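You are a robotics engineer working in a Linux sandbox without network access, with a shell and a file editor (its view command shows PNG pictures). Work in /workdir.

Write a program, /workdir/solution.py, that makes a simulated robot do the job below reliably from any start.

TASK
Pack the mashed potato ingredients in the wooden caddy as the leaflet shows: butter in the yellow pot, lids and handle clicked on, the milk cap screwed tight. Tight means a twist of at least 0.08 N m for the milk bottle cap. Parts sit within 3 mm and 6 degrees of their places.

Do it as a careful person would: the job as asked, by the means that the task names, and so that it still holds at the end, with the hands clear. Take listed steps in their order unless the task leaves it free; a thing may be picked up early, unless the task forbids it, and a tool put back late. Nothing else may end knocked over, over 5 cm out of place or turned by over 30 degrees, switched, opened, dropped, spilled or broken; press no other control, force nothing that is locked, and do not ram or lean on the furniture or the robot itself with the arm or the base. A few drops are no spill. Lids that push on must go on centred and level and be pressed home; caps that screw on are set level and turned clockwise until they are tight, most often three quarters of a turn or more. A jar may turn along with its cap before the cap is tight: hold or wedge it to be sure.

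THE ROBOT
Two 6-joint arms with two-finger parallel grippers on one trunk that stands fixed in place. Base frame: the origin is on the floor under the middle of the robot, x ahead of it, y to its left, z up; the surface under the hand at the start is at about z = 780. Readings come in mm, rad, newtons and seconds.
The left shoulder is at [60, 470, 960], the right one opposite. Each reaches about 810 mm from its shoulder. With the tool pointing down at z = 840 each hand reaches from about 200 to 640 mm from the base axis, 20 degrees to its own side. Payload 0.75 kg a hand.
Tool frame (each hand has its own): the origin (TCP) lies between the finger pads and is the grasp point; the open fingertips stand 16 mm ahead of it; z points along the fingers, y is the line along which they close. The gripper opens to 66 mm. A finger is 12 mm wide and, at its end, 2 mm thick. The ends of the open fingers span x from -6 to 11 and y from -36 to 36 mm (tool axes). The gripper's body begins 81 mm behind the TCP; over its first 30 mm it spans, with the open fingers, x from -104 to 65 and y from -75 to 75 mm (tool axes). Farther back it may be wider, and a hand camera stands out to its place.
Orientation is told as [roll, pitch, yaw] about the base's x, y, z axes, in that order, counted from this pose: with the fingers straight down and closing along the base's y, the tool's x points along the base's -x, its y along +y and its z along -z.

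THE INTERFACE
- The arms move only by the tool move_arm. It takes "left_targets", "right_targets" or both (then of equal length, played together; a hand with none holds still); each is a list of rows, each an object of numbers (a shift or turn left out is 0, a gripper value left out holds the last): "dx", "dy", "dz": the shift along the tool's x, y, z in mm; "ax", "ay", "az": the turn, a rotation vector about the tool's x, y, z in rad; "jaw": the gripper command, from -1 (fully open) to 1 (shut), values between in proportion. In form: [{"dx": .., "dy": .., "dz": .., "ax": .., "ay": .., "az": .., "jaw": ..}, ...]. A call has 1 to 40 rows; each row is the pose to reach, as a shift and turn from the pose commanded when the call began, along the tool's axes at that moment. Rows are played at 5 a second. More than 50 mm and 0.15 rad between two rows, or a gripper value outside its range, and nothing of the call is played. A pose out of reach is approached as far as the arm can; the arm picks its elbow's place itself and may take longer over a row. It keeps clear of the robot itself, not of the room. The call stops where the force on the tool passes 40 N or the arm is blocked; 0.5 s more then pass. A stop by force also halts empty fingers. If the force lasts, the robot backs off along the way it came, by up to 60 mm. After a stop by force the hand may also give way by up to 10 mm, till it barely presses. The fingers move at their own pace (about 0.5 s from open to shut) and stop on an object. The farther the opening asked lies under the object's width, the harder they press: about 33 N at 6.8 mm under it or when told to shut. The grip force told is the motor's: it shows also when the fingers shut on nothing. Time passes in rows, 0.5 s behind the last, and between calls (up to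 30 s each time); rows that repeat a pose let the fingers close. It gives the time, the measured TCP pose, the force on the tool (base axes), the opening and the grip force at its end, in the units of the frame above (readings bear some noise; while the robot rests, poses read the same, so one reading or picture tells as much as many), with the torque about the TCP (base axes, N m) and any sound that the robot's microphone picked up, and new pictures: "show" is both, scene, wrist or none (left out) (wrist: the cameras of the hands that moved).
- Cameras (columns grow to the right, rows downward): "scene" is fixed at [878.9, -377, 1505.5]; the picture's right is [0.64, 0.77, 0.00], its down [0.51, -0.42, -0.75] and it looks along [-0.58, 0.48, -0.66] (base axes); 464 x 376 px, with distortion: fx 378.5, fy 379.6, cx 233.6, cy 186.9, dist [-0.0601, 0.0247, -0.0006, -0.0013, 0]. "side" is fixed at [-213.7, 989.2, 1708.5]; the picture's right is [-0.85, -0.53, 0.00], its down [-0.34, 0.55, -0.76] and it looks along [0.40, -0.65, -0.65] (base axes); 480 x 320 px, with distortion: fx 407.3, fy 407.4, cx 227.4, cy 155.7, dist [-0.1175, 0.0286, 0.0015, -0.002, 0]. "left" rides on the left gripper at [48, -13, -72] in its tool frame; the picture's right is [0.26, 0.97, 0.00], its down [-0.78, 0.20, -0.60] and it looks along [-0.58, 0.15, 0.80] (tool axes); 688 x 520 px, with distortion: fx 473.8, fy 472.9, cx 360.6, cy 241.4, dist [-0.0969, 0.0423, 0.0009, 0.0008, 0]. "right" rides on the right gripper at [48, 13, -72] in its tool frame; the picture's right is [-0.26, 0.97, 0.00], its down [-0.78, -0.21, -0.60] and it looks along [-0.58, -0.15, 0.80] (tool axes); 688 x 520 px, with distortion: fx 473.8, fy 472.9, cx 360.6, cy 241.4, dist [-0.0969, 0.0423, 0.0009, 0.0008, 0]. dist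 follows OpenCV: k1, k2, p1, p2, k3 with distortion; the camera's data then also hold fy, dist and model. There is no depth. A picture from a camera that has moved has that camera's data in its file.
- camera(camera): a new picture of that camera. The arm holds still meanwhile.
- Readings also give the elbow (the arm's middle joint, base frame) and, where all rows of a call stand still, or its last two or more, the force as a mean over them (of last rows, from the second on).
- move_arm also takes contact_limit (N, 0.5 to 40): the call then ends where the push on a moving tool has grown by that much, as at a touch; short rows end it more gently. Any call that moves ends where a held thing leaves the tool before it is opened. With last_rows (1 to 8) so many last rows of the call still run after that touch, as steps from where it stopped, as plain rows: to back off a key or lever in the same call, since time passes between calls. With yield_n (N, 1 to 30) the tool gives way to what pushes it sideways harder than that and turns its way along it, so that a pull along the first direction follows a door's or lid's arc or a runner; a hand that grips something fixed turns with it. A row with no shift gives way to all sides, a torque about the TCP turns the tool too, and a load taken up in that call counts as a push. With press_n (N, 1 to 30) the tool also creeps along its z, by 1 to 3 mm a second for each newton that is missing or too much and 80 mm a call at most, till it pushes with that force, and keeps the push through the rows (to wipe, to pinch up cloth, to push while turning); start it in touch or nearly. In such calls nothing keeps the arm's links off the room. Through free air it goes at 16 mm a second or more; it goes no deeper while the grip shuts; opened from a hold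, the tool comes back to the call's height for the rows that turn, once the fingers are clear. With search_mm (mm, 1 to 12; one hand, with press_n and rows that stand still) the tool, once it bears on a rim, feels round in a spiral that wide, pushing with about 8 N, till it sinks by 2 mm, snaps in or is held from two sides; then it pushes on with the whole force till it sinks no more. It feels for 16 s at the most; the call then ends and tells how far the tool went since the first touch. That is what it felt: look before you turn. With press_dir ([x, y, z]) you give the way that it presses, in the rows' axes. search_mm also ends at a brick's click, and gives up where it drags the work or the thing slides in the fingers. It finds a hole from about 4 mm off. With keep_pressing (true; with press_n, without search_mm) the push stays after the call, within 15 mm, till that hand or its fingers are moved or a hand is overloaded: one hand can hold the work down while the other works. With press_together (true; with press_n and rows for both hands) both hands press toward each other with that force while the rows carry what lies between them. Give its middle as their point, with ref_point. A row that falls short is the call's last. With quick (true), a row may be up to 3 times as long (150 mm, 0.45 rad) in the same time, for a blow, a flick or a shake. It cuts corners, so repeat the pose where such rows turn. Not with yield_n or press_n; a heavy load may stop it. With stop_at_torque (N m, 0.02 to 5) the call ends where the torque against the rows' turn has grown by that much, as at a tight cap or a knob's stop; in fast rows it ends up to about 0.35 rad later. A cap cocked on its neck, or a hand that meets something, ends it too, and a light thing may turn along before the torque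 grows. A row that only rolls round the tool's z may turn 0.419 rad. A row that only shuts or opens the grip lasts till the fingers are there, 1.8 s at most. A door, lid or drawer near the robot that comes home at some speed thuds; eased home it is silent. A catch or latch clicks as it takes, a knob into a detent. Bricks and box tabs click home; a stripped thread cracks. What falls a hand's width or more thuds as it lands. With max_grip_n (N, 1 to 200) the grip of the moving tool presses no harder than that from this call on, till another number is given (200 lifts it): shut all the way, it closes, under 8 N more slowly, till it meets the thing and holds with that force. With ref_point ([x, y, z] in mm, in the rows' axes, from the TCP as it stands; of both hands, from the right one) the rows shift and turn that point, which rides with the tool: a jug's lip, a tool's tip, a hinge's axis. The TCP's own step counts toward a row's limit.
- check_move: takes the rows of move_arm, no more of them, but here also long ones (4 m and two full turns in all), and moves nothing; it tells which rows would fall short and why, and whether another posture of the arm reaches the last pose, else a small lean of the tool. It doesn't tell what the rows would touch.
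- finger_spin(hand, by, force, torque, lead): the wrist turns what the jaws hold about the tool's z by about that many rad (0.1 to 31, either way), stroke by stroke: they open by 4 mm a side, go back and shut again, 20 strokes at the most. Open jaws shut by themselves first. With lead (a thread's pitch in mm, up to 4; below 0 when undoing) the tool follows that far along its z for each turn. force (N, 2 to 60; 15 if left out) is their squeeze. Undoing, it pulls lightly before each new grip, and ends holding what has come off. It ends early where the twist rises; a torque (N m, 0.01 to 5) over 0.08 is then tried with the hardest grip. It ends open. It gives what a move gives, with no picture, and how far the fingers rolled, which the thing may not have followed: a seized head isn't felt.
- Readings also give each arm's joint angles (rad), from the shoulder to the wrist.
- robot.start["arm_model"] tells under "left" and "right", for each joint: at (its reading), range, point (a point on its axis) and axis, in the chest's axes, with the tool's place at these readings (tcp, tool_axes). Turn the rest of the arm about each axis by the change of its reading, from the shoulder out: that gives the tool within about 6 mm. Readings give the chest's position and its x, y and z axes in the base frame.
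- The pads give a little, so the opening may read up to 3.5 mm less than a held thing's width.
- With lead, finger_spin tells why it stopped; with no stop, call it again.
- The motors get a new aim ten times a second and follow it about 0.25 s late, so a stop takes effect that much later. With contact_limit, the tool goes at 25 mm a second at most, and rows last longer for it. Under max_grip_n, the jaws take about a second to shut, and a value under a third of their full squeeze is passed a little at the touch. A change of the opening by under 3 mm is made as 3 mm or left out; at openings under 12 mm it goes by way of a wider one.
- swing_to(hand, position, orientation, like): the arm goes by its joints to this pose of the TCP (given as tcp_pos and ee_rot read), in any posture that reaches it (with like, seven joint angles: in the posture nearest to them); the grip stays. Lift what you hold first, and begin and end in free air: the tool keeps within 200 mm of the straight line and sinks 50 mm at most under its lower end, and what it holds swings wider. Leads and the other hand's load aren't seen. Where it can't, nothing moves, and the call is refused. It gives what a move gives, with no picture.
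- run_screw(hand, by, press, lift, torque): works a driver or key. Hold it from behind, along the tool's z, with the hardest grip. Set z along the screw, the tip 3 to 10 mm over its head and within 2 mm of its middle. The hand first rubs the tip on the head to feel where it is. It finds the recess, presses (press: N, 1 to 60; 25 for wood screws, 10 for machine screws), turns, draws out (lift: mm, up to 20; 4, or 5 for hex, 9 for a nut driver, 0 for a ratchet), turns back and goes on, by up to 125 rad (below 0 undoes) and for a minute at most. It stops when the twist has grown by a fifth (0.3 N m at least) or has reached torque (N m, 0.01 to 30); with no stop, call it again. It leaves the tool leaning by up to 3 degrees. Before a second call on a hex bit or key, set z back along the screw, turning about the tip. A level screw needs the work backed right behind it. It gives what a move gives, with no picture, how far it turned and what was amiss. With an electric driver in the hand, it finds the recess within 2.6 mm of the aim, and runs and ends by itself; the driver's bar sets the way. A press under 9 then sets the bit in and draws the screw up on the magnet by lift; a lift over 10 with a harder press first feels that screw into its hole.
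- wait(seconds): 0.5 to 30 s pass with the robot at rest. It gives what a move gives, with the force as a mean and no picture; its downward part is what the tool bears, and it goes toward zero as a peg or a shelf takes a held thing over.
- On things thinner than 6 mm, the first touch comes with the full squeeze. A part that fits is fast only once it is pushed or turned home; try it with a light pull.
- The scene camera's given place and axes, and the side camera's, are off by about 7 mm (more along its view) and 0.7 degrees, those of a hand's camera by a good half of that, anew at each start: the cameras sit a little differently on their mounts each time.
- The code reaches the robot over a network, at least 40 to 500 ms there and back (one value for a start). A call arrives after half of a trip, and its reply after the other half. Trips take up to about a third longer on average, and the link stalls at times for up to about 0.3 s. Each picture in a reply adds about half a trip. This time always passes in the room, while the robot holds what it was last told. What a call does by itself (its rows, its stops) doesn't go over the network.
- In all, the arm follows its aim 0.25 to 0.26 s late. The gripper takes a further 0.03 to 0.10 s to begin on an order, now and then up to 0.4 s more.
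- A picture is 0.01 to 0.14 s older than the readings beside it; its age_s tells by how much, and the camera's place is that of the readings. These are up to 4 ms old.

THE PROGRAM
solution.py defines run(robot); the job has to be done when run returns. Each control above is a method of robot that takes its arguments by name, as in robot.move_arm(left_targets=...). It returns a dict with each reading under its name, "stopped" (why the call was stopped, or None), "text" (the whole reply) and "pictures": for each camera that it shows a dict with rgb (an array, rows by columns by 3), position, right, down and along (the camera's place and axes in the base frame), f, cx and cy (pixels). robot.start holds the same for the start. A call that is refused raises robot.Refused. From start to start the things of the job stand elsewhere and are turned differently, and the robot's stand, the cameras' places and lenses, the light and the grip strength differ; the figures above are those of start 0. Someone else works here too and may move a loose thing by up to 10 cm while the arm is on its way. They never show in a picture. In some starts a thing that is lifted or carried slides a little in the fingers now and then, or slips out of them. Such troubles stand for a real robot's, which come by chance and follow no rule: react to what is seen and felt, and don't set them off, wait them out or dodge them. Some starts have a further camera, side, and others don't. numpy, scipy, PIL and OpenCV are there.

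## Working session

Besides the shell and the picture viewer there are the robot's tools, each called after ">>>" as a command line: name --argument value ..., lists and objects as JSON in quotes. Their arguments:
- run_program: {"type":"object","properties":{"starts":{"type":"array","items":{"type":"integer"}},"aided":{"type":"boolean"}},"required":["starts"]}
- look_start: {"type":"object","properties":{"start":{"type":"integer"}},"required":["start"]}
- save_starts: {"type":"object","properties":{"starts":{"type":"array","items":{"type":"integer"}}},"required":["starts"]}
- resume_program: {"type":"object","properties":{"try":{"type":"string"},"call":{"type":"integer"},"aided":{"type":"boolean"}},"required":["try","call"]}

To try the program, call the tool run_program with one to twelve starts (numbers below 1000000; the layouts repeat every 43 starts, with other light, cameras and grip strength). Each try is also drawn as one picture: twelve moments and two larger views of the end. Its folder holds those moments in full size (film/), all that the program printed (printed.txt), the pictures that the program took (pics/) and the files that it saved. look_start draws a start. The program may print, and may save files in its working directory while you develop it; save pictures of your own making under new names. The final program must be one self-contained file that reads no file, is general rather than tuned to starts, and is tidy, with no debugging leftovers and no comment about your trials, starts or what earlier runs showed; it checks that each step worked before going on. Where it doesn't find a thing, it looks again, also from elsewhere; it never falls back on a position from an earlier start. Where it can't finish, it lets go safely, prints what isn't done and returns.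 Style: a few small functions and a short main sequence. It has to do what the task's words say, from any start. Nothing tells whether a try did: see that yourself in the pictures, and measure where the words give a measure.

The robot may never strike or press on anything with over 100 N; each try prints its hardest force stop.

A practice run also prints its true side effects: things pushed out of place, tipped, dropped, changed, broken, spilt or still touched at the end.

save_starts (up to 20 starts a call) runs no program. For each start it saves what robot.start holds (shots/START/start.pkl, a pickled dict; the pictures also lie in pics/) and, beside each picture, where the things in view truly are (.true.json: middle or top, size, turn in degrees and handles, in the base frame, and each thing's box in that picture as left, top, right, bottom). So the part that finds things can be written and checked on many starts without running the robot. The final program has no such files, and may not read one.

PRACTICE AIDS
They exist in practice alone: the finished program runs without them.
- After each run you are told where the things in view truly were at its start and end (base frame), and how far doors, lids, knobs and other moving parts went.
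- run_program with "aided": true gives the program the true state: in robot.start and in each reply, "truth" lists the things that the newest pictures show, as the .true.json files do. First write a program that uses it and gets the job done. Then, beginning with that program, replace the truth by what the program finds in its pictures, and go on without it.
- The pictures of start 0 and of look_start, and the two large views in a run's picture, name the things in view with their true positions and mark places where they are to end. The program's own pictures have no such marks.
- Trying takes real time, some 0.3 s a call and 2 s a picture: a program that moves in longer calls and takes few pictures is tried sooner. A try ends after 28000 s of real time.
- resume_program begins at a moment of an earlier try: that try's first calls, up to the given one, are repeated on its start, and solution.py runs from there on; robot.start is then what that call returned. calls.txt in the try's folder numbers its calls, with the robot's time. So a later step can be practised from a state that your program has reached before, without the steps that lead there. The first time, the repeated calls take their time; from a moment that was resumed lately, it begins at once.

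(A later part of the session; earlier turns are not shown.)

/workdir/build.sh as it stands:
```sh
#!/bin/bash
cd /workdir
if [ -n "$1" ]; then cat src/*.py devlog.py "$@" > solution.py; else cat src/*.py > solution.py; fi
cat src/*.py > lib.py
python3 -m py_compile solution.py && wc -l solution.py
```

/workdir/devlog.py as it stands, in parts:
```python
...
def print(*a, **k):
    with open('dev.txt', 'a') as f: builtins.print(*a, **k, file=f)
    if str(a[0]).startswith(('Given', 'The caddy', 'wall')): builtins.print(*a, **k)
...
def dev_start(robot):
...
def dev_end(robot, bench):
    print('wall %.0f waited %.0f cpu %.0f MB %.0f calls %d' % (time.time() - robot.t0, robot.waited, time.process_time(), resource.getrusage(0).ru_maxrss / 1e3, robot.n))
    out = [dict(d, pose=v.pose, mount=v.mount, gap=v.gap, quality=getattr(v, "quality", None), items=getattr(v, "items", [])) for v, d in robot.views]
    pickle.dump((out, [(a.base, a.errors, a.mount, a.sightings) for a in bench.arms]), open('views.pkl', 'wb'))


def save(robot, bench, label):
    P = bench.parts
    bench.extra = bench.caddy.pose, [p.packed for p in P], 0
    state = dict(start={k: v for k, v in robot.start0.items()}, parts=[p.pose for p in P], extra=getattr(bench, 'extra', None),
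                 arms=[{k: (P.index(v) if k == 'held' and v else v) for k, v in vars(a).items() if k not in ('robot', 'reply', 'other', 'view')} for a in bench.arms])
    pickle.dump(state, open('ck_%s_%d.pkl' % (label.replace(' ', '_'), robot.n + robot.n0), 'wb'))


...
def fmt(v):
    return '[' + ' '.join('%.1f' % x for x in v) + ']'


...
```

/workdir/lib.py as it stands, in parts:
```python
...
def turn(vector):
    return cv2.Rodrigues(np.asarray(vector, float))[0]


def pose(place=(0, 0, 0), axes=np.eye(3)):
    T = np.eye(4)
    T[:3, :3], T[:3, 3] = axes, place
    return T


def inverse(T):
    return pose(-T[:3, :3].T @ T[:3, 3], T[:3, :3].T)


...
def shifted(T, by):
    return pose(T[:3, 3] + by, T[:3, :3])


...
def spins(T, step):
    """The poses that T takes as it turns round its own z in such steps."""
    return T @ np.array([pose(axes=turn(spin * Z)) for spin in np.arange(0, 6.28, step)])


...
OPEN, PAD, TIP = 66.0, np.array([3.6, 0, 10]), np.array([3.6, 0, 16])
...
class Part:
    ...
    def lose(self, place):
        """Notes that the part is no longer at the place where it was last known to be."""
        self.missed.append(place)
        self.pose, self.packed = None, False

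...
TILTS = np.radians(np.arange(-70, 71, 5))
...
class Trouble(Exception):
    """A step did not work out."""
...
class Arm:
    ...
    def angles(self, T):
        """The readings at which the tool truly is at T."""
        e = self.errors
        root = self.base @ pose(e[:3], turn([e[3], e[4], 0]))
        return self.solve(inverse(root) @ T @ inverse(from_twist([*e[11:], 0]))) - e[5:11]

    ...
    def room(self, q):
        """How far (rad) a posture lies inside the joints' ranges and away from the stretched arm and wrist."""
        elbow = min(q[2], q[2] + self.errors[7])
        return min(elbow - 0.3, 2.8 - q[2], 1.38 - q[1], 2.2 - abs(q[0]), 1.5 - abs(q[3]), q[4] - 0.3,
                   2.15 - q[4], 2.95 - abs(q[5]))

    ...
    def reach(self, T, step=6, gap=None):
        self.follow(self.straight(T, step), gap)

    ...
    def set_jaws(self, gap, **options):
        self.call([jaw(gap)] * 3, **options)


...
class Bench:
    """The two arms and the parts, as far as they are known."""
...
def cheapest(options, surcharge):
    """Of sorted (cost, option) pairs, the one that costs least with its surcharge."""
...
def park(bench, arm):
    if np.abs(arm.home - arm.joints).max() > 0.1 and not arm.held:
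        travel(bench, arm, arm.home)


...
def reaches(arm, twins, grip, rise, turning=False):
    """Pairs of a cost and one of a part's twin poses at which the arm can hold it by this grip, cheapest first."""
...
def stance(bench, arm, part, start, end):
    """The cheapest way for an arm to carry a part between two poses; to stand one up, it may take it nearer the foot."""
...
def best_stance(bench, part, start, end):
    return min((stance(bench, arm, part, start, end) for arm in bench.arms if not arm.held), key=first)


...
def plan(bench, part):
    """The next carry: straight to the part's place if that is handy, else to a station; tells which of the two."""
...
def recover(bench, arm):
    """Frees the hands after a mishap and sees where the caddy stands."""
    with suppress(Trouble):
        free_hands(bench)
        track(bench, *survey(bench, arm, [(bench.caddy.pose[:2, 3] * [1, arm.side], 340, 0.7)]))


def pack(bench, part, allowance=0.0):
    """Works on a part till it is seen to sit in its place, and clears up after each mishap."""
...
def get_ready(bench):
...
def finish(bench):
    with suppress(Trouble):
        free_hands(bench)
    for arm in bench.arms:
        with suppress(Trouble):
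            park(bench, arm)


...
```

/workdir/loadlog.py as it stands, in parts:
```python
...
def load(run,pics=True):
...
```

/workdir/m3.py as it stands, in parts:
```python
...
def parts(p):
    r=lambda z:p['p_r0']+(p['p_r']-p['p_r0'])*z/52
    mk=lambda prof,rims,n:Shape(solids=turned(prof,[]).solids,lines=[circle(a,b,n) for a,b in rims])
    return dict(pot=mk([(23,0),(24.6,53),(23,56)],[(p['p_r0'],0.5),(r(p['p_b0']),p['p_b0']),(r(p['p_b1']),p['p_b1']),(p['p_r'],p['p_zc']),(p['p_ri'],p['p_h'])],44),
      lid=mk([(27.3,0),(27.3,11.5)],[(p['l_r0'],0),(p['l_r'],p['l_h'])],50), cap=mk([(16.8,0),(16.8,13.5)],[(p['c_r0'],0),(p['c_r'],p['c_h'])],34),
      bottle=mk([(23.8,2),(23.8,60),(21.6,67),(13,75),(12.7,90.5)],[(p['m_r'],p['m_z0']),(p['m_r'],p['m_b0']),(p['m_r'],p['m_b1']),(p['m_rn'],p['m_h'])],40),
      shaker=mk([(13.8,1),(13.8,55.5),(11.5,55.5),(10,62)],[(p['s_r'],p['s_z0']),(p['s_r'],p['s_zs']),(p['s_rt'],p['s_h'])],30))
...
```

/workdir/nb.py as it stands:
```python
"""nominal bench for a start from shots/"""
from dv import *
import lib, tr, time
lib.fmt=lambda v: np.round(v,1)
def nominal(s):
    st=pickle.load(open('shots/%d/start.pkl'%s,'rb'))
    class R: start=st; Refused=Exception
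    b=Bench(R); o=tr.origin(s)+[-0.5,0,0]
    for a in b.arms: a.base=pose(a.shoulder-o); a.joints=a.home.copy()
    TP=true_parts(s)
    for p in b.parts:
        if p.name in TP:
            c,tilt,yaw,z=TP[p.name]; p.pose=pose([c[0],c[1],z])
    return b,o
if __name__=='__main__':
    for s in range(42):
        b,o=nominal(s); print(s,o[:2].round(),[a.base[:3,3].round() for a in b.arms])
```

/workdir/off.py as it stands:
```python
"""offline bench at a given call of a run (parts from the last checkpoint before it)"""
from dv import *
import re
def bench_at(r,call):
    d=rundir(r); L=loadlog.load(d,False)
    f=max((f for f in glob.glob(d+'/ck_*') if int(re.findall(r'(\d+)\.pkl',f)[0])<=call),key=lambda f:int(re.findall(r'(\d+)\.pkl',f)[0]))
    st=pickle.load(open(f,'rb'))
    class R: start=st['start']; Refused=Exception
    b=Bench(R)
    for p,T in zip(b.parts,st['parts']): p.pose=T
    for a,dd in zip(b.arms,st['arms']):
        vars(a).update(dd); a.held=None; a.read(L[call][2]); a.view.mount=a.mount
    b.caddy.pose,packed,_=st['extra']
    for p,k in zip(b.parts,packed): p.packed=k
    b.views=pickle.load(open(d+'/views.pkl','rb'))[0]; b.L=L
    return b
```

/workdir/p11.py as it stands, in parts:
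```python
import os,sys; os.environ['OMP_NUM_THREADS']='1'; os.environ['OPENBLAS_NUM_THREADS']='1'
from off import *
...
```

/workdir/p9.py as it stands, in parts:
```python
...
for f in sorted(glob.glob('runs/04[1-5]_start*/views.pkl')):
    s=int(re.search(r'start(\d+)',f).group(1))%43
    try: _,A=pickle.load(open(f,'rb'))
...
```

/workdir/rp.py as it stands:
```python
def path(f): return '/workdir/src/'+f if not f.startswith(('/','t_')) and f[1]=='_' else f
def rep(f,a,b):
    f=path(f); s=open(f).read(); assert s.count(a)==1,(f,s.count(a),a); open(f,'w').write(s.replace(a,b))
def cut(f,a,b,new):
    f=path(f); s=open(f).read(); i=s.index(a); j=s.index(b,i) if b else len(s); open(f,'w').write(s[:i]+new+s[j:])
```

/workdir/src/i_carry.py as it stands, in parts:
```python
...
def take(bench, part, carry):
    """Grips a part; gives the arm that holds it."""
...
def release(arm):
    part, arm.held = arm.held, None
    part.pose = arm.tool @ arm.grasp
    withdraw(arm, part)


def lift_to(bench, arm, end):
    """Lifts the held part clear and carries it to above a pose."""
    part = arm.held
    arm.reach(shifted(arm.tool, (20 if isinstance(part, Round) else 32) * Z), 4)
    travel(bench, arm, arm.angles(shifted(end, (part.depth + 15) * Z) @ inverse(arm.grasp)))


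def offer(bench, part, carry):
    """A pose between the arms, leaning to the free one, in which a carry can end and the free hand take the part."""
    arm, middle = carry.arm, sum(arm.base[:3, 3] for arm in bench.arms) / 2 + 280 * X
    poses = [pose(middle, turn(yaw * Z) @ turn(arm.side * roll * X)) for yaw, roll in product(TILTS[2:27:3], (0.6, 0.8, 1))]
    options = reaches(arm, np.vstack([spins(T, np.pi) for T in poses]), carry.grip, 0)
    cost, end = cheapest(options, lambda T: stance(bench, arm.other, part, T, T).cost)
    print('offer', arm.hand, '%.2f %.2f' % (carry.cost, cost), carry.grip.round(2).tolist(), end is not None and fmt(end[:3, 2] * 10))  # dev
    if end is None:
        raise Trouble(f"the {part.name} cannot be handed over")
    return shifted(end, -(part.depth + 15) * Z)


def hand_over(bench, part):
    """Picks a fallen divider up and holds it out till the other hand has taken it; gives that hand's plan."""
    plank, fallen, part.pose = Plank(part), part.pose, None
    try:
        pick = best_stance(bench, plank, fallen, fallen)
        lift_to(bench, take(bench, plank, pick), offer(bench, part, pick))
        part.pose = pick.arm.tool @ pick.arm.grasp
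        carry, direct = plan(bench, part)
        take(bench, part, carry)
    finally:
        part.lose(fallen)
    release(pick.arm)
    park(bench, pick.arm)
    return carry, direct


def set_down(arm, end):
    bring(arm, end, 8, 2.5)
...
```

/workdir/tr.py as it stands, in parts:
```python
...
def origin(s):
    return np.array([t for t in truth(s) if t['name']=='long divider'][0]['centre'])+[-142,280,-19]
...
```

```bash
cd /workdir && python3 - <<'EOF'
from rp import *
cut('i_carry.py','def offer(bench, part, carry):','def hand_over','''def offer(bench, arm, part):
    """A pose between the arms, leaning to the free one, in which that one can take the part from the other."""
    giver, taker = copy(arm), copy(arm.other)
    middle, taker.other = (giver.base + taker.base)[:3, 3] / 2 + 280 * X, giver
    poses = [pose(middle, turn(yaw * Z) @ turn(arm.side * roll * X)) for yaw, roll in product(TILTS[2:27:3], (0.6, 0.8, 1))]

    def surcharge(T):
        giver.joints = arm.angles(T @ inverse(arm.grasp))
        return stance(bench, taker, part, T, T).cost

    cost, end = cheapest(reaches(arm, np.vstack([spins(T, np.pi) for T in poses]), inverse(arm.grasp), 0), surcharge)
    print('offer', arm.hand, '%.2f' % cost, inverse(arm.grasp).round(2).tolist(), arm.gap, end is not None and fmt(end[:3, 2] * 10))  # dev
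    if end is None:
        raise Trouble(f"the {part.name} cannot be handed over")
    return end


''')
cut('i_carry.py','''        pick = best_stance(bench, plank''','''    return carry, direct


def set_down''','''        giver = take(bench, plank, best_stance(bench, plank, fallen, fallen))
        lift_to(bench, giver, shifted(offer(bench, giver, part), -(part.depth + 15) * Z))
        part.pose = giver.tool @ giver.grasp
        carry, direct = plan(bench, part)
        take(bench, part, carry)
    finally:
        part.lose(fallen)
    release(giver)
    park(bench, giver)
''')
EOF
cat > t_f.py <<'EOF'


WALL = 7500


def drop(bench, part, rnd):
    carry, direct = plan(bench, part); arm = take(bench, part, carry)
    arm.reach(shifted(arm.tool, 30 * Z), 4)
    by, roll = rnd.choice([-1, 1]) * rnd.uniform(3, 10), rnd.uniform(-0.2, 0.2)
    T = part.pose @ pose([0, by, 30], turn(roll * X)) @ inverse(arm.grasp)
    if arm.room(arm.angles(T)) > -0.05: arm.reach(T, 4)
    arm.set_jaws(OPEN); arm.set_jaws(OPEN)
    print('DROP', part.name, '%.1f %.2f' % (by, roll))
    recover(bench, arm)
    print('   ', [(t['centre'], t['tilt'], t['yaw']) for t in arm.reply.get('truth', []) if 'divider' in t['name']])


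def run(robot):
    import zlib
    rnd = np.random.default_rng(zlib.crc32(robot.start['pictures']['left']['rgb'].tobytes()))
    robot = dev_start(robot); bench = Bench(robot)
    try:
        get_ready(bench); save(robot, bench, 'ready')
        for part in bench.parts[:3]:
            drop(bench, part, rnd); save(robot, bench, part.name)
            pack(bench, part)
        finish(bench)
    except Trouble as t:
        print('Given up', t)
    finally:
        dev_end(robot, bench)
EOF
./build.sh t_f.py
```

```text
2211 solution.py
```

>>> run_program --starts '[77,49,45,59,64,46]' --aided true

```text
start 77: the program ran to its end; ended at 1554 s after 503 calls; force stops 0; side effects: none; picture: runs/053_start77/film.png
truly, at the start (base frame, mm): long divider middle [660.0, -230.0, 811.0], turned -90.0 degrees; short divider middle [615.0, -230.0, 811.0], turned -90.0 degrees; short divider middle [570.0, -230.0, 811.0], turned -90.0 degrees; garlic pot middle [468.0, 489.0, 814.0], turned 86.0 degrees; celery leaves pot middle [415.0, 402.0, 820.0], turned -170.0 degrees; cream cheese pot middle [453.0, 255.0, 820.0], turned -90.0 degrees; butter pot middle [550.0, 411.0, 820.0], turned -46.0 degrees; butter cube middle [543.0, 340.0, 804.0], turned -78.0 degrees; small milk bottle middle [463.0, -145.0, 837.0], turned -90.0 degrees; salt shaker middle [508.0, -270.0, 823.0], turned -90.0 degrees; pepper shaker middle [571.0, -117.0, 823.0], turned -34.0 degrees; purple pot lid middle [633.0, 340.0, 798.0], turned -90.0 degrees; green pot lid middle [543.0, 255.0, 798.0], turned -90.0 degrees; blue pot lid middle [633.0, 425.0, 798.0], turned -90.0 degrees; yellow pot lid middle [633.0, 255.0, 798.0], turned -90.0 degrees; milk bottle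 cap middle [448.0, -215.0, 799.0], turned -90.0 degrees
truly, at the end (base frame, mm): long divider middle [517.0, 50.0, 817.0], turned -92.0 degrees; short divider middle [610.0, -231.0, 811.0], turned -90.0 degrees; short divider middle [519.0, 87.0, 817.0], turned -1.0 degrees; garlic pot middle [468.0, 490.0, 814.0], turned 86.0 degrees; celery leaves pot middle [415.0, 402.0, 820.0], turned -170.0 degrees; cream cheese pot middle [452.0, 255.0, 820.0], turned -90.0 degrees; butter pot middle [550.0, 411.0, 820.0], turned -47.0 degrees; butter cube middle [542.0, 340.0, 804.0], turned -78.0 degrees; small milk bottle middle [460.0, -145.0, 837.0], turned -90.0 degrees; salt shaker middle [504.0, -270.0, 823.0], turned -90.0 degrees; pepper shaker middle [568.0, -117.0, 823.0], turned -34.0 degrees; purple pot lid middle [632.0, 339.0, 798.0], turned -90.0 degrees; green pot lid middle [542.0, 255.0, 798.0], turned -90.0 degrees; blue pot lid middle [633.0, 424.0, 798.0], turned -90.0 degrees; yellow pot lid middle [632.0, 254.0, 798.0], turned -90.0 degrees; milk bottle cap middle [445.0, -215.0, 799.0], turned -90.0 degrees
Given up the left short divider does not come to sit in its place
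wall 2371 waited 1744 cpu 487 MB 327 calls 503

start 49: the program ran to its end; ended at 1032 s after 343 calls; force stops 0; side effects: none; picture: runs/053_start49/film.png
truly, at the start (base frame, mm): long divider middle [560.0, -330.0, 811.0], turned -90.0 degrees; short divider middle [515.0, -330.0, 811.0], turned -90.0 degrees; short divider middle [470.0, -330.0, 811.0], turned -90.0 degrees; garlic pot middle [344.0, 320.0, 820.0], turned -33.0 degrees; celery leaves pot middle [353.0, 240.0, 820.0], turned -90.0 degrees; cream cheese pot middle [353.0, 155.0, 820.0], turned -90.0 degrees; butter pot middle [455.0, 351.0, 820.0], turned 156.0 degrees; butter cube middle [443.0, 240.0, 804.0], turned -78.0 degrees; small milk bottle middle [363.0, -245.0, 837.0], turned -90.0 degrees; salt shaker middle [408.0, -370.0, 823.0], turned -90.0 degrees; pepper shaker middle [408.0, -432.0, 823.0], turned -90.0 degrees; purple pot lid middle [533.0, 240.0, 798.0], turned -90.0 degrees; green pot lid middle [443.0, 155.0, 798.0], turned -90.0 degrees; blue pot lid middle [533.0, 325.0, 798.0], turned -90.0 degrees; yellow pot lid middle [533.0, 155.0, 798.0], turned -90.0 degrees; milk bottle cap middle [348.0, -315.0, 799.0], turned -90.0 degrees
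truly, at the end (base frame, mm): long divider middle [609.0, -329.0, 789.0], turned -90.0 degrees; short divider middle [515.0, -330.0, 811.0], turned -90.0 degrees; short divider middle [470.0, -330.0, 811.0], turned -90.0 degrees; garlic pot middle [344.0, 320.0, 820.0], turned -33.0 degrees; celery leaves pot middle [353.0, 240.0, 820.0], turned -90.0 degrees; cream cheese pot middle [353.0, 155.0, 820.0], turned -90.0 degrees; butter pot middle [455.0, 351.0, 820.0], turned 156.0 degrees; butter cube middle [443.0, 240.0, 804.0], turned -78.0 degrees; small milk bottle middle [363.0, -245.0, 837.0], turned -90.0 degrees; salt shaker middle [408.0, -370.0, 823.0], turned -90.0 degrees; pepper shaker middle [408.0, -432.0, 823.0], turned -90.0 degrees; purple pot lid middle [533.0, 240.0, 798.0], turned -90.0 degrees; green pot lid middle [443.0, 155.0, 798.0], turned -90.0 degrees; blue pot lid middle [533.0, 325.0, 798.0], turned -90.0 degrees; yellow pot lid middle [533.0, 155.0, 798.0], turned -90.0 degrees; milk bottle cap middle [348.0, -315.0, 799.0], turned -90.0 degrees
Given up the long divider does not come to sit in its place
wall 1372 waited 934 cpu 292 MB 369 calls 343

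start 45: the program ran to its end; ended at 863 s after 295 calls; force stops 0; side effects: none; picture: runs/053_start45/film.png
truly, at the start (base frame, mm): long divider middle [510.0, -180.0, 811.0], turned -90.0 degrees; short divider middle [465.0, -180.0, 811.0], turned -90.0 degrees; short divider middle [420.0, -180.0, 811.0], turned -90.0 degrees; garlic pot middle [315.0, 499.0, 820.0], turned -2.0 degrees; celery leaves pot middle [303.0, 390.0, 820.0], turned -90.0 degrees; cream cheese pot middle [303.0, 305.0, 820.0], turned -90.0 degrees; butter pot middle [393.0, 475.0, 820.0], turned -90.0 degrees; butter cube middle [393.0, 390.0, 804.0], turned -78.0 degrees; small milk bottle middle [313.0, -95.0, 837.0], turned -90.0 degrees; salt shaker middle [358.0, -220.0, 823.0], turned -90.0 degrees; pepper shaker middle [278.0, -337.0, 811.0], turned -5.0 degrees; purple pot lid middle [483.0, 390.0, 798.0], turned -90.0 degrees; green pot lid middle [393.0, 305.0, 798.0], turned -90.0 degrees; blue pot lid middle [483.0, 475.0, 798.0], turned -90.0 degrees; yellow pot lid middle [483.0, 305.0, 798.0], turned -90.0 degrees; milk bottle cap middle [298.0, -165.0, 799.0], turned -90.0 degrees
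truly, at the end (base frame, mm): long divider middle [364.0, 101.0, 817.0], turned -89.0 degrees; short divider middle [365.0, 65.0, 817.0], turned -179.0 degrees; short divider middle [364.0, 138.0, 817.0], turned 1.0 degrees; garlic pot middle [315.0, 499.0, 820.0], turned -2.0 degrees; celery leaves pot middle [303.0, 390.0, 820.0], turned -90.0 degrees; cream cheese pot middle [303.0, 305.0, 820.0], turned -90.0 degrees; butter pot middle [393.0, 475.0, 820.0], turned -90.0 degrees; butter cube middle [393.0, 390.0, 804.0], turned -78.0 degrees; small milk bottle middle [313.0, -95.0, 837.0], turned -90.0 degrees; salt shaker middle [358.0, -220.0, 823.0], turned -90.0 degrees; pepper shaker middle [278.0, -337.0, 811.0], turned -5.0 degrees; purple pot lid middle [483.0, 390.0, 798.0], turned -90.0 degrees; green pot lid middle [393.0, 305.0, 798.0], turned -90.0 degrees; blue pot lid middle [483.0, 475.0, 798.0], turned -90.0 degrees; yellow pot lid middle [483.0, 305.0, 798.0], turned -90.0 degrees; milk bottle cap middle [298.0, -165.0, 799.0], turned -90.0 degrees
wall 1613 waited 1329 cpu 165 MB 309 calls 295

start 59: the program ran to its end; ended at 898 s after 298 calls; force stops 0; side effects: none; picture: runs/053_start59/film.png
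truly, at the start (base frame, mm): long divider middle [610.0, -330.0, 811.0], turned -90.0 degrees; short divider middle [565.0, -330.0, 811.0], turned -90.0 degrees; short divider middle [520.0, -330.0, 811.0], turned -90.0 degrees; garlic pot middle [390.0, 388.0, 815.0], turned 34.0 degrees; celery leaves pot middle [403.0, 240.0, 820.0], turned -90.0 degrees; cream cheese pot middle [403.0, 155.0, 820.0], turned -90.0 degrees; butter pot middle [493.0, 325.0, 820.0], turned -90.0 degrees; butter cube middle [493.0, 240.0, 804.0], turned -78.0 degrees; small milk bottle middle [413.0, -245.0, 837.0], turned -90.0 degrees; salt shaker middle [476.0, -222.0, 823.0], turned -86.0 degrees; pepper shaker middle [359.0, -490.0, 811.0], turned 8.0 degrees; purple pot lid middle [583.0, 240.0, 798.0], turned -90.0 degrees; green pot lid middle [493.0, 155.0, 798.0], turned -90.0 degrees; blue pot lid middle [582.0, 375.0, 797.0], turned -75.0 degrees; yellow pot lid middle [583.0, 155.0, 798.0], turned -90.0 degrees; milk bottle cap middle [398.0, -315.0, 799.0], turned -90.0 degrees
truly, at the end (base frame, mm): long divider middle [461.0, -54.0, 817.0], turned -92.0 degrees; short divider middle [459.0, -91.0, 817.0], turned -2.0 degrees; short divider middle [463.0, -17.0, 817.0], turned -2.0 degrees; garlic pot middle [390.0, 389.0, 814.0], turned 33.0 degrees; celery leaves pot middle [403.0, 240.0, 820.0], turned -90.0 degrees; cream cheese pot middle [403.0, 155.0, 820.0], turned -90.0 degrees; butter pot middle [493.0, 325.0, 820.0], turned -90.0 degrees; butter cube middle [493.0, 240.0, 804.0], turned -78.0 degrees; small milk bottle middle [413.0, -245.0, 837.0], turned -90.0 degrees; salt shaker middle [476.0, -222.0, 823.0], turned -86.0 degrees; pepper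 shaker middle [359.0, -490.0, 811.0], turned 8.0 degrees; purple pot lid middle [583.0, 240.0, 798.0], turned -90.0 degrees; green pot lid middle [493.0, 155.0, 798.0], turned -90.0 degrees; blue pot lid middle [582.0, 376.0, 797.0], turned -75.0 degrees; yellow pot lid middle [583.0, 155.0, 798.0], turned -90.0 degrees; milk bottle cap middle [398.0, -315.0, 799.0], turned -90.0 degrees
wall 1677 waited 1375 cpu 184 MB 312 calls 298

start 64: the program ran to its end; ended at 938 s after 302 calls; force stops 0; side effects: none; picture: runs/053_start64/film.png
truly, at the start (base frame, mm): long divider middle [460.0, -180.0, 811.0], turned -90.0 degrees; short divider middle [415.0, -180.0, 811.0], turned -90.0 degrees; short divider middle [370.0, -180.0, 811.0], turned -90.0 degrees; garlic pot middle [245.0, 575.0, 805.0], turned -179.0 degrees; celery leaves pot middle [253.0, 390.0, 820.0], turned -90.0 degrees; cream cheese pot middle [253.0, 305.0, 820.0], turned -90.0 degrees; butter pot middle [335.0, 514.0, 820.0], turned -19.0 degrees; butter cube middle [343.0, 390.0, 804.0], turned -78.0 degrees; small milk bottle middle [263.0, -95.0, 837.0], turned -90.0 degrees; salt shaker middle [308.0, -220.0, 823.0], turned -90.0 degrees; pepper shaker middle [328.0, -356.0, 811.0], turned -133.0 degrees; purple pot lid middle [433.0, 390.0, 798.0], turned -90.0 degrees; green pot lid middle [343.0, 305.0, 798.0], turned -90.0 degrees; blue pot lid middle [426.0, 506.0, 798.0], turned -152.0 degrees; yellow pot lid middle [433.0, 305.0, 798.0], turned -90.0 degrees; milk bottle cap middle [248.0, -165.0, 799.0], turned -90.0 degrees
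truly, at the end (base frame, mm): long divider middle [312.0, 103.0, 817.0], turned -90.0 degrees; short divider middle [312.0, 66.0, 817.0], turned -179.0 degrees; short divider middle [312.0, 140.0, 817.0], turned 1.0 degrees; garlic pot middle [245.0, 575.0, 805.0], turned -179.0 degrees; celery leaves pot middle [253.0, 390.0, 820.0], turned -90.0 degrees; cream cheese pot middle [253.0, 305.0, 820.0], turned -90.0 degrees; butter pot middle [335.0, 514.0, 820.0], turned -19.0 degrees; butter cube middle [343.0, 390.0, 804.0], turned -78.0 degrees; small milk bottle middle [263.0, -95.0, 837.0], turned -90.0 degrees; salt shaker middle [308.0, -220.0, 823.0], turned -90.0 degrees; pepper shaker middle [328.0, -356.0, 811.0], turned -133.0 degrees; purple pot lid middle [433.0, 390.0, 798.0], turned -90.0 degrees; green pot lid middle [343.0, 305.0, 798.0], turned -90.0 degrees; blue pot lid middle [426.0, 506.0, 798.0], turned -152.0 degrees; yellow pot lid middle [433.0, 305.0, 798.0], turned -90.0 degrees; milk bottle cap middle [248.0, -165.0, 799.0], turned -90.0 degrees
wall 1825 waited 1533 cpu 174 MB 310 calls 302

start 46: the program ran to its end; ended at 1490 s after 471 calls; force stops 0; side effects: none; picture: runs/053_start46/film.png
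truly, at the start (base frame, mm): long divider middle [660.0, -330.0, 811.0], turned -90.0 degrees; short divider middle [615.0, -330.0, 811.0], turned -90.0 degrees; short divider middle [570.0, -330.0, 811.0], turned -90.0 degrees; garlic pot middle [453.0, 325.0, 820.0], turned -90.0 degrees; celery leaves pot middle [453.0, 240.0, 820.0], turned -90.0 degrees; cream cheese pot middle [453.0, 155.0, 820.0], turned -90.0 degrees; butter pot middle [543.0, 325.0, 820.0], turned -90.0 degrees; butter cube middle [543.0, 240.0, 804.0], turned -78.0 degrees; small milk bottle middle [463.0, -245.0, 837.0], turned -90.0 degrees; salt shaker middle [573.0, -522.0, 794.0], turned 178.0 degrees; pepper shaker middle [518.0, -527.0, 811.0], turned 108.0 degrees; purple pot lid middle [633.0, 240.0, 798.0], turned -90.0 degrees; green pot lid middle [543.0, 155.0, 798.0], turned -90.0 degrees; blue pot lid middle [633.0, 325.0, 798.0], turned -90.0 degrees; yellow pot lid middle [633.0, 155.0, 798.0], turned -90.0 degrees; milk bottle cap middle [448.0, -315.0, 799.0], turned -90.0 degrees
truly, at the end (base frame, mm): long divider middle [424.0, -96.0, 794.0], turned 91.0 degrees; short divider middle [617.0, -335.0, 811.0], turned -90.0 degrees; short divider middle [571.0, -335.0, 811.0], turned -90.0 degrees; garlic pot middle [454.0, 319.0, 820.0], turned -89.0 degrees; celery leaves pot middle [455.0, 234.0, 820.0], turned -90.0 degrees; cream cheese pot middle [457.0, 149.0, 820.0], turned -90.0 degrees; butter pot middle [544.0, 320.0, 820.0], turned -90.0 degrees; butter cube middle [545.0, 235.0, 804.0], turned -78.0 degrees; small milk bottle middle [462.0, -250.0, 837.0], turned -90.0 degrees; salt shaker middle [573.0, -522.0, 794.0], turned 178.0 degrees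; pepper shaker middle [518.0, -527.0, 811.0], turned 108.0 degrees; purple pot lid middle [635.0, 235.0, 798.0], turned -90.0 degrees; green pot lid middle [545.0, 150.0, 798.0], turned -90.0 degrees; blue pot lid middle [634.0, 321.0, 798.0], turned -90.0 degrees; yellow pot lid middle [635.0, 150.0, 798.0], turned -90.0 degrees; milk bottle cap middle [451.0, -320.0, 799.0], turned -90.0 degrees
Given up the long divider does not come to sit in its place
wall 3370 waited 2221 cpu 1003 MB 309 calls 471
```

```bash
cd /workdir; for s in 45 59 64; do echo == $s; grep 'DROP\|^    \[\|offer\|Trying\|cost\|seek.*divider' runs/053_start$s/dev.txt | cut -c1-200; done
```

```text
== 45
DROP long divider 3.7 -0.18
    [([484.0, -181.0, 804.0], 58, -90.0), ([464.0, -180.0, 811.0], 6, -90.0), ([420.0, -180.0, 811.0], 0, -90.0)]
    seek long divider 0.66 [132.9 -281.2 3.2 60.7]
offer right 1.21 [[-1.0, -0.0, -0.0, -87.43], [-0.0, 0.34, 0.94, -9.67], [0.0, 0.94, -0.34, 22.42], [0.0, 0.0, 0.0, 1.0]] 35.1 [-4.9 2.8 8.3]
long divider left True cost 0.44 tilt 5 t364 call 112
DROP left short divider 5.2 -0.12
    [([370.0, 101.0, 817.0], 0, -90.0), ([466.0, -180.0, 811.0], 0, -90.0), ([414.0, -179.0, 823.0], 0, -90.0)]
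    seek left short divider 0.72 [46.4 -279.3 13.2 0.8]
left short divider left True cost 2.37 tilt 40 t548 call 179
DROP right short divider 5.0 0.07
    [([366.0, 97.0, 817.0], 0, -90.0), ([460.0, -181.0, 823.0], 0, -90.0), ([366.0, 134.0, 817.0], 0, -1.0)]
    seek right short divider 0.65 [92.7 -281.4 12.8 0.6]
right short divider right True cost 0.74 tilt 20 t719 call 247
== 59
DROP long divider 7.9 0.11
    [([604.0, -331.0, 823.0], 0, -90.0), ([565.0, -330.0, 811.0], 0, -90.0), ([520.0, -330.0, 811.0], 0, -90.0)]
    seek long divider 0.71 [136.6 -280.8 12.2 0.2]
long divider right True cost 0.21 tilt 10 t293 call 95
DROP left short divider 9.3 -0.09
    [([472.0, -53.0, 817.0], 0, -90.0), ([565.0, -330.0, 811.0], 0, -90.0), ([484.0, -331.0, 794.0], 90, -88.0)]
    seek left short divider 0.75 [35.7 -279.9 2.3 89.8]
offer right 1.85 [[-1.0, -0.0, -0.0, -30.34], [-0.0, -0.0, 1.0, -13.86], [-0.0, 1.0, 0.0, 18.9], [0.0, 0.0, 0.0, 1.0]] 36.7 [-4.9 2.8 8.3]
left short divider left True cost 1.30 tilt 25 t504 call 169
DROP right short divider -8.0 0.16
    [([463.0, -53.0, 817.0], 0, -91.0), ([592.0, -330.0, 803.0], 64, -90.0), ([463.0, -17.0, 817.0], 1, -1.0)]
    seek right short divider 0.72 [107.1 -280.3 3.8 65.2]
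offer right 1.92 [[-1.0, 0.0, -0.0, -29.97], [0.0, 0.17, -0.98, 12.1], [0.0, -0.98, -0.17, 21.03], [0.0, 0.0, 0.0, 1.0]] 36.7 [4.9 2.8 8.3]
right short divider left True cost 4.14 tilt 50 t781 call 260
== 64
DROP long divider -4.0 -0.18
    [([442.0, -180.0, 806.0], 90, -89.0), ([415.0, -180.0, 811.0], 0, -90.0), ([370.0, -180.0, 811.0], 0, -90.0)]
    seek long divider 0.69 [144.0 -279.7 13.9 90.5]
offer right 1.74 [[-1.0, -0.0, -0.0, -97.17], [-0.0, 0.0, 1.0, -10.84], [-0.0, 1.0, -0.0, 18.9], [0.0, 0.0, 0.0, 1.0]] 36.8 [-4.9 2.8 8.3]
long divider left True cost 0.41 tilt 0 t366 call 110
DROP left short divider 9.9 0.10
    [([318.0, 106.0, 817.0], 0, -90.0), ([415.0, -180.0, 811.0], 0, -90.0), ([370.0, -182.0, 811.0], 0, -90.0)]
    seek left short divider 0.70 [52.2 -281.9 -0.3 0.2]
left short divider left True cost 2.17 tilt 35 t546 call 173
DROP right short divider 4.9 -0.02
    [([312.0, 100.0, 817.0], 0, -91.0), ([410.0, -180.0, 823.0], 0, -90.0), ([313.0, 136.0, 817.0], 0, -1.0)]
    seek right short divider 0.58 [92.6 -280.3 11.5 0.5]
right short divider right True cost 0.33 tilt 10 t720 call 240
```

```bash
cd /workdir && for s in 77 49 46; do echo == $s; grep 'DROP\|^    \[\|offer\|Trying\|cost\|seek.*divider' runs/053_start$s/dev.txt | cut -c1-170; done
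```

```text
== 77
DROP long divider 8.3 0.12
    [([659.0, -231.0, 811.0], 0, -90.0), ([615.0, -230.0, 811.0], 0, -90.0), ([570.0, -230.0, 811.0], 0, -90.0)]
    seek long divider 0.71 [141.7 -281.3 0.9 0.5]
long divider right False cost 2.95 tilt 30 t383 call 103
long divider left True cost 0.55 tilt 15 t430 call 120
DROP left short divider -8.4 0.06
    [([522.0, 52.0, 817.0], 0, -90.0), ([615.0, -230.0, 811.0], 6, -90.0), ([595.0, -230.0, 804.0], 58, -90.0)]
    seek left short divider 0.77 [60.9 -279.9 3.4 58.3]
Trying again: the left short divider is not where it was, or out of reach
    seek left short divider 0.64 [61.2 -279.8 2.5 58.1]
Trying again: the left short divider is not where it was, or out of reach
    seek left short divider 0.55 [61.3 -279.4 1.9 58.3]
Trying again: the left short divider is not where it was, or out of reach
    seek left short divider 0.40 [61.2 -279.6 2.5 58.2]
    seek left short divider 0.45 [62.1 -279.4 1.5 56.5]
Trying again: the left short divider is not where it was, or out of reach
    seek left short divider 0.28 [61.2 -279.6 2.2 58.0]
    seek left short divider 0.33 [61.9 -279.4 1.8 57.6]
    seek left short divider 0.63 [56.1 -267.2 9.9 62.2]
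Trying again: the left short divider is not where it was, or out of reach
    seek left short divider 0.52 [55.8 -279.9 15.6 84.1]
Trying again: the left short divider is not where it was, or out of reach
    seek left short divider 0.29 [60.5 -279.6 4.4 66.6]
    seek left short divider 0.32 [61.4 -279.5 2.5 58.2]
    seek left short divider 0.49 [53.0 -297.5 1.0 13.6]
Trying again: the left short divider is not where it was, or out of reach
    seek left short divider 0.44 [56.3 -280.3 15.0 84.9]
    seek left short divider 0.31 [62.2 -279.1 1.3 56.6]
    seek left short divider 0.46 [68.4 -290.0 0.4 42.1]
Trying again: the left short divider is not where it was, or out of reach
    seek left short divider 0.79 [93.7 -279.3 22.1 121.7]
Trying again: the left short divider is not where it was, or out of reach
    seek left short divider 0.63 [97.8 -279.8 5.3 86.0]
Trying again: the left short divider is not where it was, or out of reach
    seek left short divider 0.64 [86.0 -280.6 1.5 10.2]
left short divider right False cost 2.45 tilt 0 t1382 call 442
left short divider left True cost 0.31 tilt 10 t1434 call 463
== 49
DROP long divider -4.3 0.13
    [([609.0, -329.0, 789.0], 110, -90.0), ([515.0, -330.0, 811.0], 0, -90.0), ([470.0, -330.0, 811.0], 0, -90.0)]
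    seek long divider 0.72 [173.4 -279.2 4.2 111.4]
Trying again: the long divider is not where it was, or out of reach
    seek long divider 0.61 [173.8 -279.3 4.1 110.5]
Trying again: the long divider is not where it was, or out of reach
    seek long divider 0.54 [207.3 -279.0 -10.8 60.7]
Trying again: the long divider is not where it was, or out of reach
    seek long divider 0.59 [209.8 -279.5 -10.3 70.2]
Trying again: the long divider is not where it was, or out of reach
    seek long divider 0.50 [209.7 -279.5 -10.4 70.2]
    seek long divider 0.55 [188.9 -280.4 -10.8 46.2]
Trying again: the long divider is not where it was, or out of reach
    seek long divider 0.47 [209.8 -279.4 -11.0 70.0]
    seek long divider 0.52 [178.8 -266.9 -2.4 44.9]
Trying again: the long divider is not where it was, or out of reach
    seek long divider 0.47 [209.6 -279.4 -10.7 69.9]
    seek long divider 0.48 [185.9 -253.5 -9.5 43.5]
Trying again: the long divider is not where it was, or out of reach
    seek long divider 0.55 [173.7 -278.7 -9.8 94.8]
Trying again: the long divider is not where it was, or out of reach
    seek long divider 0.48 [173.9 -279.1 2.3 110.3]
    seek long divider 0.49 [180.0 -297.7 -1.8 44.3]
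Trying again: the long divider is not where it was, or out of reach
    seek long divider 0.47 [209.6 -279.6 -9.0 69.9]
    seek long divider 0.48 [179.0 -312.1 -1.0 42.9]
Trying again: the long divider is not where it was, or out of reach
    seek long divider 0.36 [177.8 -306.2 -11.7 17.6]
    seek long divider 0.49 [188.6 -297.7 -12.2 41.4]
Trying again: the long divider is not where it was, or out of reach
    seek long divider 0.47 [209.7 -279.8 -9.4 70.0]
    seek long divider 0.46 [208.2 -279.5 -9.8 68.0]
Trying again: the long divider is not where it was, or out of reach
== 46
DROP long divider -5.1 0.09
    [([660.0, -330.0, 811.0], 0, -90.0), ([615.0, -330.0, 811.0], 0, -90.0), ([570.0, -330.0, 811.0], 0, -90.0)]
    seek long divider 0.67 [142.5 -279.9 0.4 0.1]
Trying again: the long divider is not where it was, or out of reach
    seek long divider 0.59 [142.4 -280.0 0.8 0.2]
Trying again: the long divider is not where it was, or out of reach
    seek long divider 0.57 [166.3 -259.6 15.4 34.5]
Trying again: the long divider is not where it was, or out of reach
    seek long divider 0.61 [188.7 -269.8 0.0 26.4]
long divider right True cost 1.02 tilt 20 t558 call 173
Trying again: the right hand was stopped: stopped in row 5 (right hand): the arm was blocked; the commanded pose is now the measured one
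long divider right True cost 0.52 tilt 20 t613 call 195
Trying again: the long divider does not go in
Trying again: the long divider is not where it was, or out of reach
    seek long divider 0.66 [-50.6 -46.8 -4.0 12.3]
Trying again: the long divider is not where it was, or out of reach
    seek long divider 0.62 [-72.8 -62.2 6.8 0.9]
Trying again: the long divider is not where it was, or out of reach
    seek long divider 0.64 [-49.5 -54.2 -0.2 28.4]
Trying again: the long divider is not where it was, or out of reach
    seek long divider 0.59 [-75.5 -45.5 4.8 94.8]
Trying again: the long divider is not where it was, or out of reach
    seek long divider 0.55 [-52.5 -59.3 13.0 28.3]
Trying again: the long divider is not where it was, or out of reach
    seek long divider 0.54 [-50.8 -58.9 10.8 25.6]
Trying again: the long divider is not where it was, or out of reach
```

```bash
cd /workdir && grep -v 'seek [^l]' runs/053_start46/dev.txt | cut -c1-170 | sed -n '1,75p'; grep -h 'long divider.*cost' runs/04[0-5]*start{3,46,9,52,13,56,95}/dev.txt
```

```text
mount left 0.88 [40.7 -8.2 -68.6]
mount right 0.91 [49.6 8.3 -76.1]
    spot long divider q0.86 n171 [0.3 -0.9 -0.2 -0.0 -0.8 0.1]
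    grip [0.7 -0.9 -0.3 0.4 0.2 0.0] F [-6.4 0.2 -1.2] gap 18.9 
DROP long divider -5.1 0.09
    track caddy q0.81 n387 [-0.2 -0.1 0.2 -0.2 0.2 0.1]
    [([660.0, -330.0, 811.0], 0, -90.0), ([615.0, -330.0, 811.0], 0, -90.0), ([570.0, -330.0, 811.0], 0, -90.0)]
      cand 0.70 0.71 0.45 [156.2 -263.1 29.6] [-0.6 -0.0 0.8]
      cand 0.70 0.72 0.62 [142.5 -279.9 19.3] [-0.0 0.0 1.0]
      cand 0.69 0.68 0.44 [156.2 -282.2 29.9] [-0.6 0.0 0.8]
      cand 0.66 0.67 0.45 [157.1 -292.7 27.2] [-0.6 0.0 0.8]
      cand 0.61 0.61 0.37 [158.7 -281.5 1.7] [1.0 -0.0 -0.1]
      cand 0.60 0.60 0.39 [158.6 -281.7 -0.3] [1.0 -0.0 0.0]
    seek long divider 0.67 [142.5 -279.9 0.4 0.1]
Trying again: the long divider is not where it was, or out of reach
    track caddy q0.80 n388 [0.0 0.0 -0.0 -0.0 -0.0 -0.0]
      cand 0.70 0.70 0.61 [142.3 -280.0 19.7] [-0.0 0.0 1.0]
      cand 0.68 0.71 0.48 [148.4 -279.4 24.8] [-0.4 -0.0 0.9]
      cand 0.68 0.68 0.48 [155.5 -261.0 31.0] [-0.6 -0.0 0.8]
      cand 0.67 0.66 0.48 [155.4 -293.1 31.4] [-0.6 0.0 0.8]
      cand 0.64 0.69 0.38 [158.5 -283.5 24.9] [-0.6 -0.0 0.8]
      cand 0.60 0.61 0.33 [158.2 -279.4 2.9] [1.0 -0.0 -0.1]
    seek long divider 0.59 [142.4 -280.0 0.8 0.2]
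Trying again: the long divider is not where it was, or out of reach
    track caddy q0.81 n389 [0.0 -0.0 -0.0 -0.0 0.0 -0.0]
      cand 0.70 0.70 0.39 [139.7 -279.9 26.6] [0.0 -0.0 1.0]
      cand 0.68 0.69 0.46 [148.2 -279.5 22.2] [-0.4 -0.0 0.9]
      cand 0.68 0.68 0.49 [155.5 -259.7 30.9] [-0.6 -0.0 0.8]
      cand 0.66 0.67 0.48 [155.6 -293.5 30.7] [-0.6 0.0 0.8]
      cand 0.62 0.69 0.50 [146.5 -279.5 22.6] [-0.3 -0.0 1.0]
      cand 0.62 0.64 0.30 [158.4 -283.3 28.0] [-0.5 -0.1 0.9]
    seek long divider 0.57 [166.3 -259.6 15.4 34.5]
    spot long divider q0.77 n183 [-7.3 5.7 -10.8 0.2 8.8 0.2]
    grip [-0.3 1.3 -0.4 -0.0 -0.1 -0.3] F [1.7 0.5 -0.5] gap 18.9 
    spot long divider q0.73 n140 [7.9 -0.2 -0.1 0.1 -3.3 0.4]
    grip [-0.5 -0.2 0.1 0.1 0.0 -0.2] F [-5.3 2.0 0.5] gap 20.4 
Trying again: the long divider is not where it was, or out of reach
    track caddy q0.81 n387 [8.3 -1.3 0.0 0.0 0.0 0.9]
      cand 0.74 0.74 0.38 [180.6 -233.8 15.4] [-0.5 -0.0 0.9]
      cand 0.72 0.71 0.33 [181.3 -254.1 15.8] [-0.5 -0.0 0.9]
      cand 0.72 0.74 0.40 [174.1 -236.6 27.2] [-0.5 0.0 0.9]
      cand 0.70 0.75 0.49 [180.3 -270.3 17.0] [-0.4 -0.0 0.9]
      cand 0.68 0.71 0.40 [174.6 -252.4 27.0] [-0.5 0.0 0.9]
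      cand 0.64 0.66 0.22 [147.2 -235.3 17.7] [-0.4 0.1 0.9]
    seek long divider 0.61 [188.7 -269.8 0.0 26.4]
    spot long divider q0.84 n144 [-16.7 -9.6 -3.9 0.2 3.8 -0.2]
    grip [0.4 0.9 1.0 -0.1 0.1 -0.2] F [-5.8 0.2 0.0] gap 19.8 
    spot long divider q0.86 n170 [1.8 -1.1 1.1 -0.2 7.4 0.6]
    grip [0.4 -0.4 0.9 0.2 -0.0 0.0] F [6.3 0.0 1.3] gap 18.9 
long divider right True cost 1.02 tilt 20 t558 call 173
Trying again: the right hand was stopped: stopped in row 5 (right hand): the arm was blocked; the commanded pose is now the measured one
    at 8 [-0.6 -1.3 6.0 -0.1 0.1 -0.0] F [0.0 -0.4 -0.1] gap 3.9 stops so far: 1
    at 0 [1.1 -0.6 2.5 0.0 -0.3 -0.0] F [0.7 0.9 -0.3] gap 3.9 stops so far: 1
    track caddy q0.81 n381 [-5.4 -3.5 -0.3 0.1 -0.0 -0.7]
    spot long divider q0.66 n184 [1.4 -1.2 -0.3 -0.1 0.0 -0.8]
    grip [0.5 0.1 0.1 0.2 0.0 0.2] F [1.4 -0.1 -0.4] gap 18.9 stops so far: 1
long divider right True cost 0.52 tilt 20 t613 call 195
    track caddy q0.78 n298 [0.4 -0.4 -0.1 0.1 -0.2 -0.2]
    track caddy q0.74 n250 [-0.1 0.1 -0.3 0.2 -0.1 0.3]
    held long divider q0.63 n412 [-0.4 5.7 0.6 0.2 -0.1 0.1]
    held long divider q0.64 n411 [-0.4 5.8 0.6 0.2 -0.1 0.1]
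    held long divider q0.64 n411 [-0.4 5.8 0.6 0.2 -0.1 0.1]
   ends [-7.9 -1.5 42. ] [-7.9 -2.9 41.5]
    track caddy q0.76 n283 [0.4 -3.0 0.1 -0.1 -0.0 0.0]
    track caddy q0.77 n271 [0.1 -0.1 0.6 -0.1 0.1 -0.1]
    held long divider q0.63 n417 [0.9 -1.3 -1.9 -0.9 0.3 -0.3]
    held long divider q0.63 n417 [0.9 -1.3 -1.9 -0.9 0.3 -0.3]
    held long divider q0.63 n417 [0.9 -1.3 -1.9 -0.9 0.3 -0.3]
   ends [ 0.8 -0.6 15.8] [ 1.   0.2 24.6]
    track caddy q0.75 n259 [2.4 -3.0 -0.2 0.0 -0.0 -0.7]
    track caddy q0.75 n275 [-0.1 0.1 -0.3 0.2 -0.0 0.2]
    held long divider q0.66 n405 [-0.1 1.2 1.9 1.0 -0.1 -0.1]
    held long divider q0.66 n405 [-0.1 1.2 1.9 1.0 -0.1 -0.1]
    held long divider q0.66 n405 [-0.1 1.2 1.9 1.0 -0.2 -0.1]
   ends [ 0.5 -0.2 17.3] [ 0.5 -0.8 17.8]
long divider right True cost 2.50 tilt 25 t236 call 66
long divider right False cost 4.76 tilt 35 t244 call 64
long divider left True cost 0.59 tilt 15 t337 call 89
long divider left True cost 0.48 tilt 15 t387 call 104
long divider left True cost 0.48 tilt 15 t433 call 118
long divider left True cost 0.48 tilt 15 t485 call 134
long divider left True cost 0.47 tilt 15 t533 call 149
long divider left True cost 0.48 tilt 15 t584 call 165
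long divider left True cost 0.48 tilt 15 t632 call 180
long divider left True cost 0.49 tilt 15 t681 call 195
long divider left True cost 0.54 tilt 15 t733 call 212
long divider left True cost 0.53 tilt 15 t780 call 226
long divider left True cost 0.57 tilt 15 t826 call 240
long divider right True cost 1.63 tilt 15 t208 call 63
long divider right False cost 4.79 tilt 35 t218 call 64
long divider left True cost 0.60 tilt 15 t302 call 88grep: runs/04[0-5]*start3/dev.txt: No such file or directory
grep: runs/04[0-5]*start9/dev.txt: No such file or directory
grep: runs/04[0-5]*start13/dev.txt: No such file or directory
```

```bash
cd /workdir && cat > p12.py <<'EOF'
import os,sys; os.environ['OMP_NUM_THREADS']='1'; os.environ['OPENBLAS_NUM_THREADS']='1'
from off import *
from nb import nominal
import lib,re
lib.fmt=lambda v: np.round(v,1)
O={s:tr.origin(s) for s in range(42)}
def cals():
    out=[]
    for f in sorted(glob.glob('runs/04[0-5]*/ck_long_divider_*')+glob.glob('runs/05*/ck_ready*')+glob.glob('runs/053*/ck_long*')):
        s=int(re.findall(r'start(\d+)',f)[0])%43; st=pickle.load(open(f,'rb')); A=[]
        for a in st['arms']:
            A.append((shifted(a['base'],O[s]),a['errors'],a['lengths']))
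        out.append((f,A))
    return out
def put(b,o,A):
    for a,(base,e,l) in zip(b.arms,A): a.base=shifted(base,-o); a.errors=e; a.lengths=l
if __name__=='__main__':
    import collections
    G=collections.defaultdict(list)
    for s in O: G[tuple(O[s][:2].round(-1))].append(s)
    for k in sorted(G): print(k,G[k])
    C=cals(); print(len(C))
    for s in map(int,sys.argv[1:]):
        b,o=nominal(s); p=b.parts[0]; R=[]
        for f,A in C:
            put(b,O[s],A); R.append(stance(b,b.arms[1],p,p.pose,p.pose).cost)
        print(s,O[s],'inf',np.isinf(R).sum(),np.sort(R).round(1))
EOF
python3 p12.py 3 34 9 13
```

```text
(np.float64(320.0), np.float64(-50.0)) [14, 15]
(np.float64(320.0), np.float64(0.0)) [7]
(np.float64(320.0), np.float64(50.0)) [31, 32]
(np.float64(320.0), np.float64(100.0)) [0, 21]
(np.float64(370.0), np.float64(-50.0)) [1, 28, 29, 30]
(np.float64(370.0), np.float64(0.0)) [10, 11, 33, 41]
(np.float64(370.0), np.float64(50.0)) [12, 20, 37]
(np.float64(370.0), np.float64(100.0)) [2, 23]
(np.float64(420.0), np.float64(-50.0)) [4, 5, 6, 19]
(np.float64(420.0), np.float64(100.0)) [36, 38]
(np.float64(470.0), np.float64(-50.0)) [16, 24, 35]
(np.float64(470.0), np.float64(0.0)) [17, 39, 40]
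(np.float64(470.0), np.float64(50.0)) [8, 18, 22, 25, 26]
(np.float64(470.0), np.float64(100.0)) [27]
(np.float64(520.0), np.float64(-100.0)) [13]
(np.float64(520.0), np.float64(-50.0)) [3]
(np.float64(520.0), np.float64(50.0)) [9, 34]
84
3 [518. -50. 792.] inf 65 [2.2 2.2 2.8 3.2 3.2 3.3 3.5 3.7 3.7 3.7 3.7 3.8 3.8 4.  4.  5.6 5.6 5.7 5.7 inf inf inf inf inf inf inf inf inf inf inf inf inf inf inf inf inf inf inf inf inf inf inf
 inf inf inf inf inf inf inf inf inf inf inf inf inf inf inf inf inf inf inf inf inf inf inf inf inf inf inf inf inf inf inf inf inf inf inf inf inf inf inf inf inf inf]
34 [518.  50. 792.] inf 82 [3.9 4.  inf inf inf inf inf inf inf inf inf inf inf inf inf inf inf inf inf inf inf inf inf inf inf inf inf inf inf inf inf inf inf inf inf inf inf inf inf inf inf inf
 inf inf inf inf inf inf inf inf inf inf inf inf inf inf inf inf inf inf inf inf inf inf inf inf inf inf inf inf inf inf inf inf inf inf inf inf inf inf inf inf inf inf]
9 [518.  50. 792.] inf 82 [3.9 4.  inf inf inf inf inf inf inf inf inf inf inf inf inf inf inf inf inf inf inf inf inf inf inf inf inf inf inf inf inf inf inf inf inf inf inf inf inf inf inf inf
 inf inf inf inf inf inf inf inf inf inf inf inf inf inf inf inf inf inf inf inf inf inf inf inf inf inf inf inf inf inf inf inf inf inf inf inf inf inf inf inf inf inf]
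13 [ 518. -100.  792.] inf 75 [2.  2.  2.7 3.2 3.3 3.4 3.5 4.  4.1 inf inf inf inf inf inf inf inf inf inf inf inf inf inf inf inf inf inf inf inf inf inf inf inf inf inf inf inf inf inf inf inf inf
 inf inf inf inf inf inf inf inf inf inf inf inf inf inf inf inf inf inf inf inf inf inf inf inf inf inf inf inf inf inf inf inf inf inf inf inf inf inf inf inf inf inf]
```

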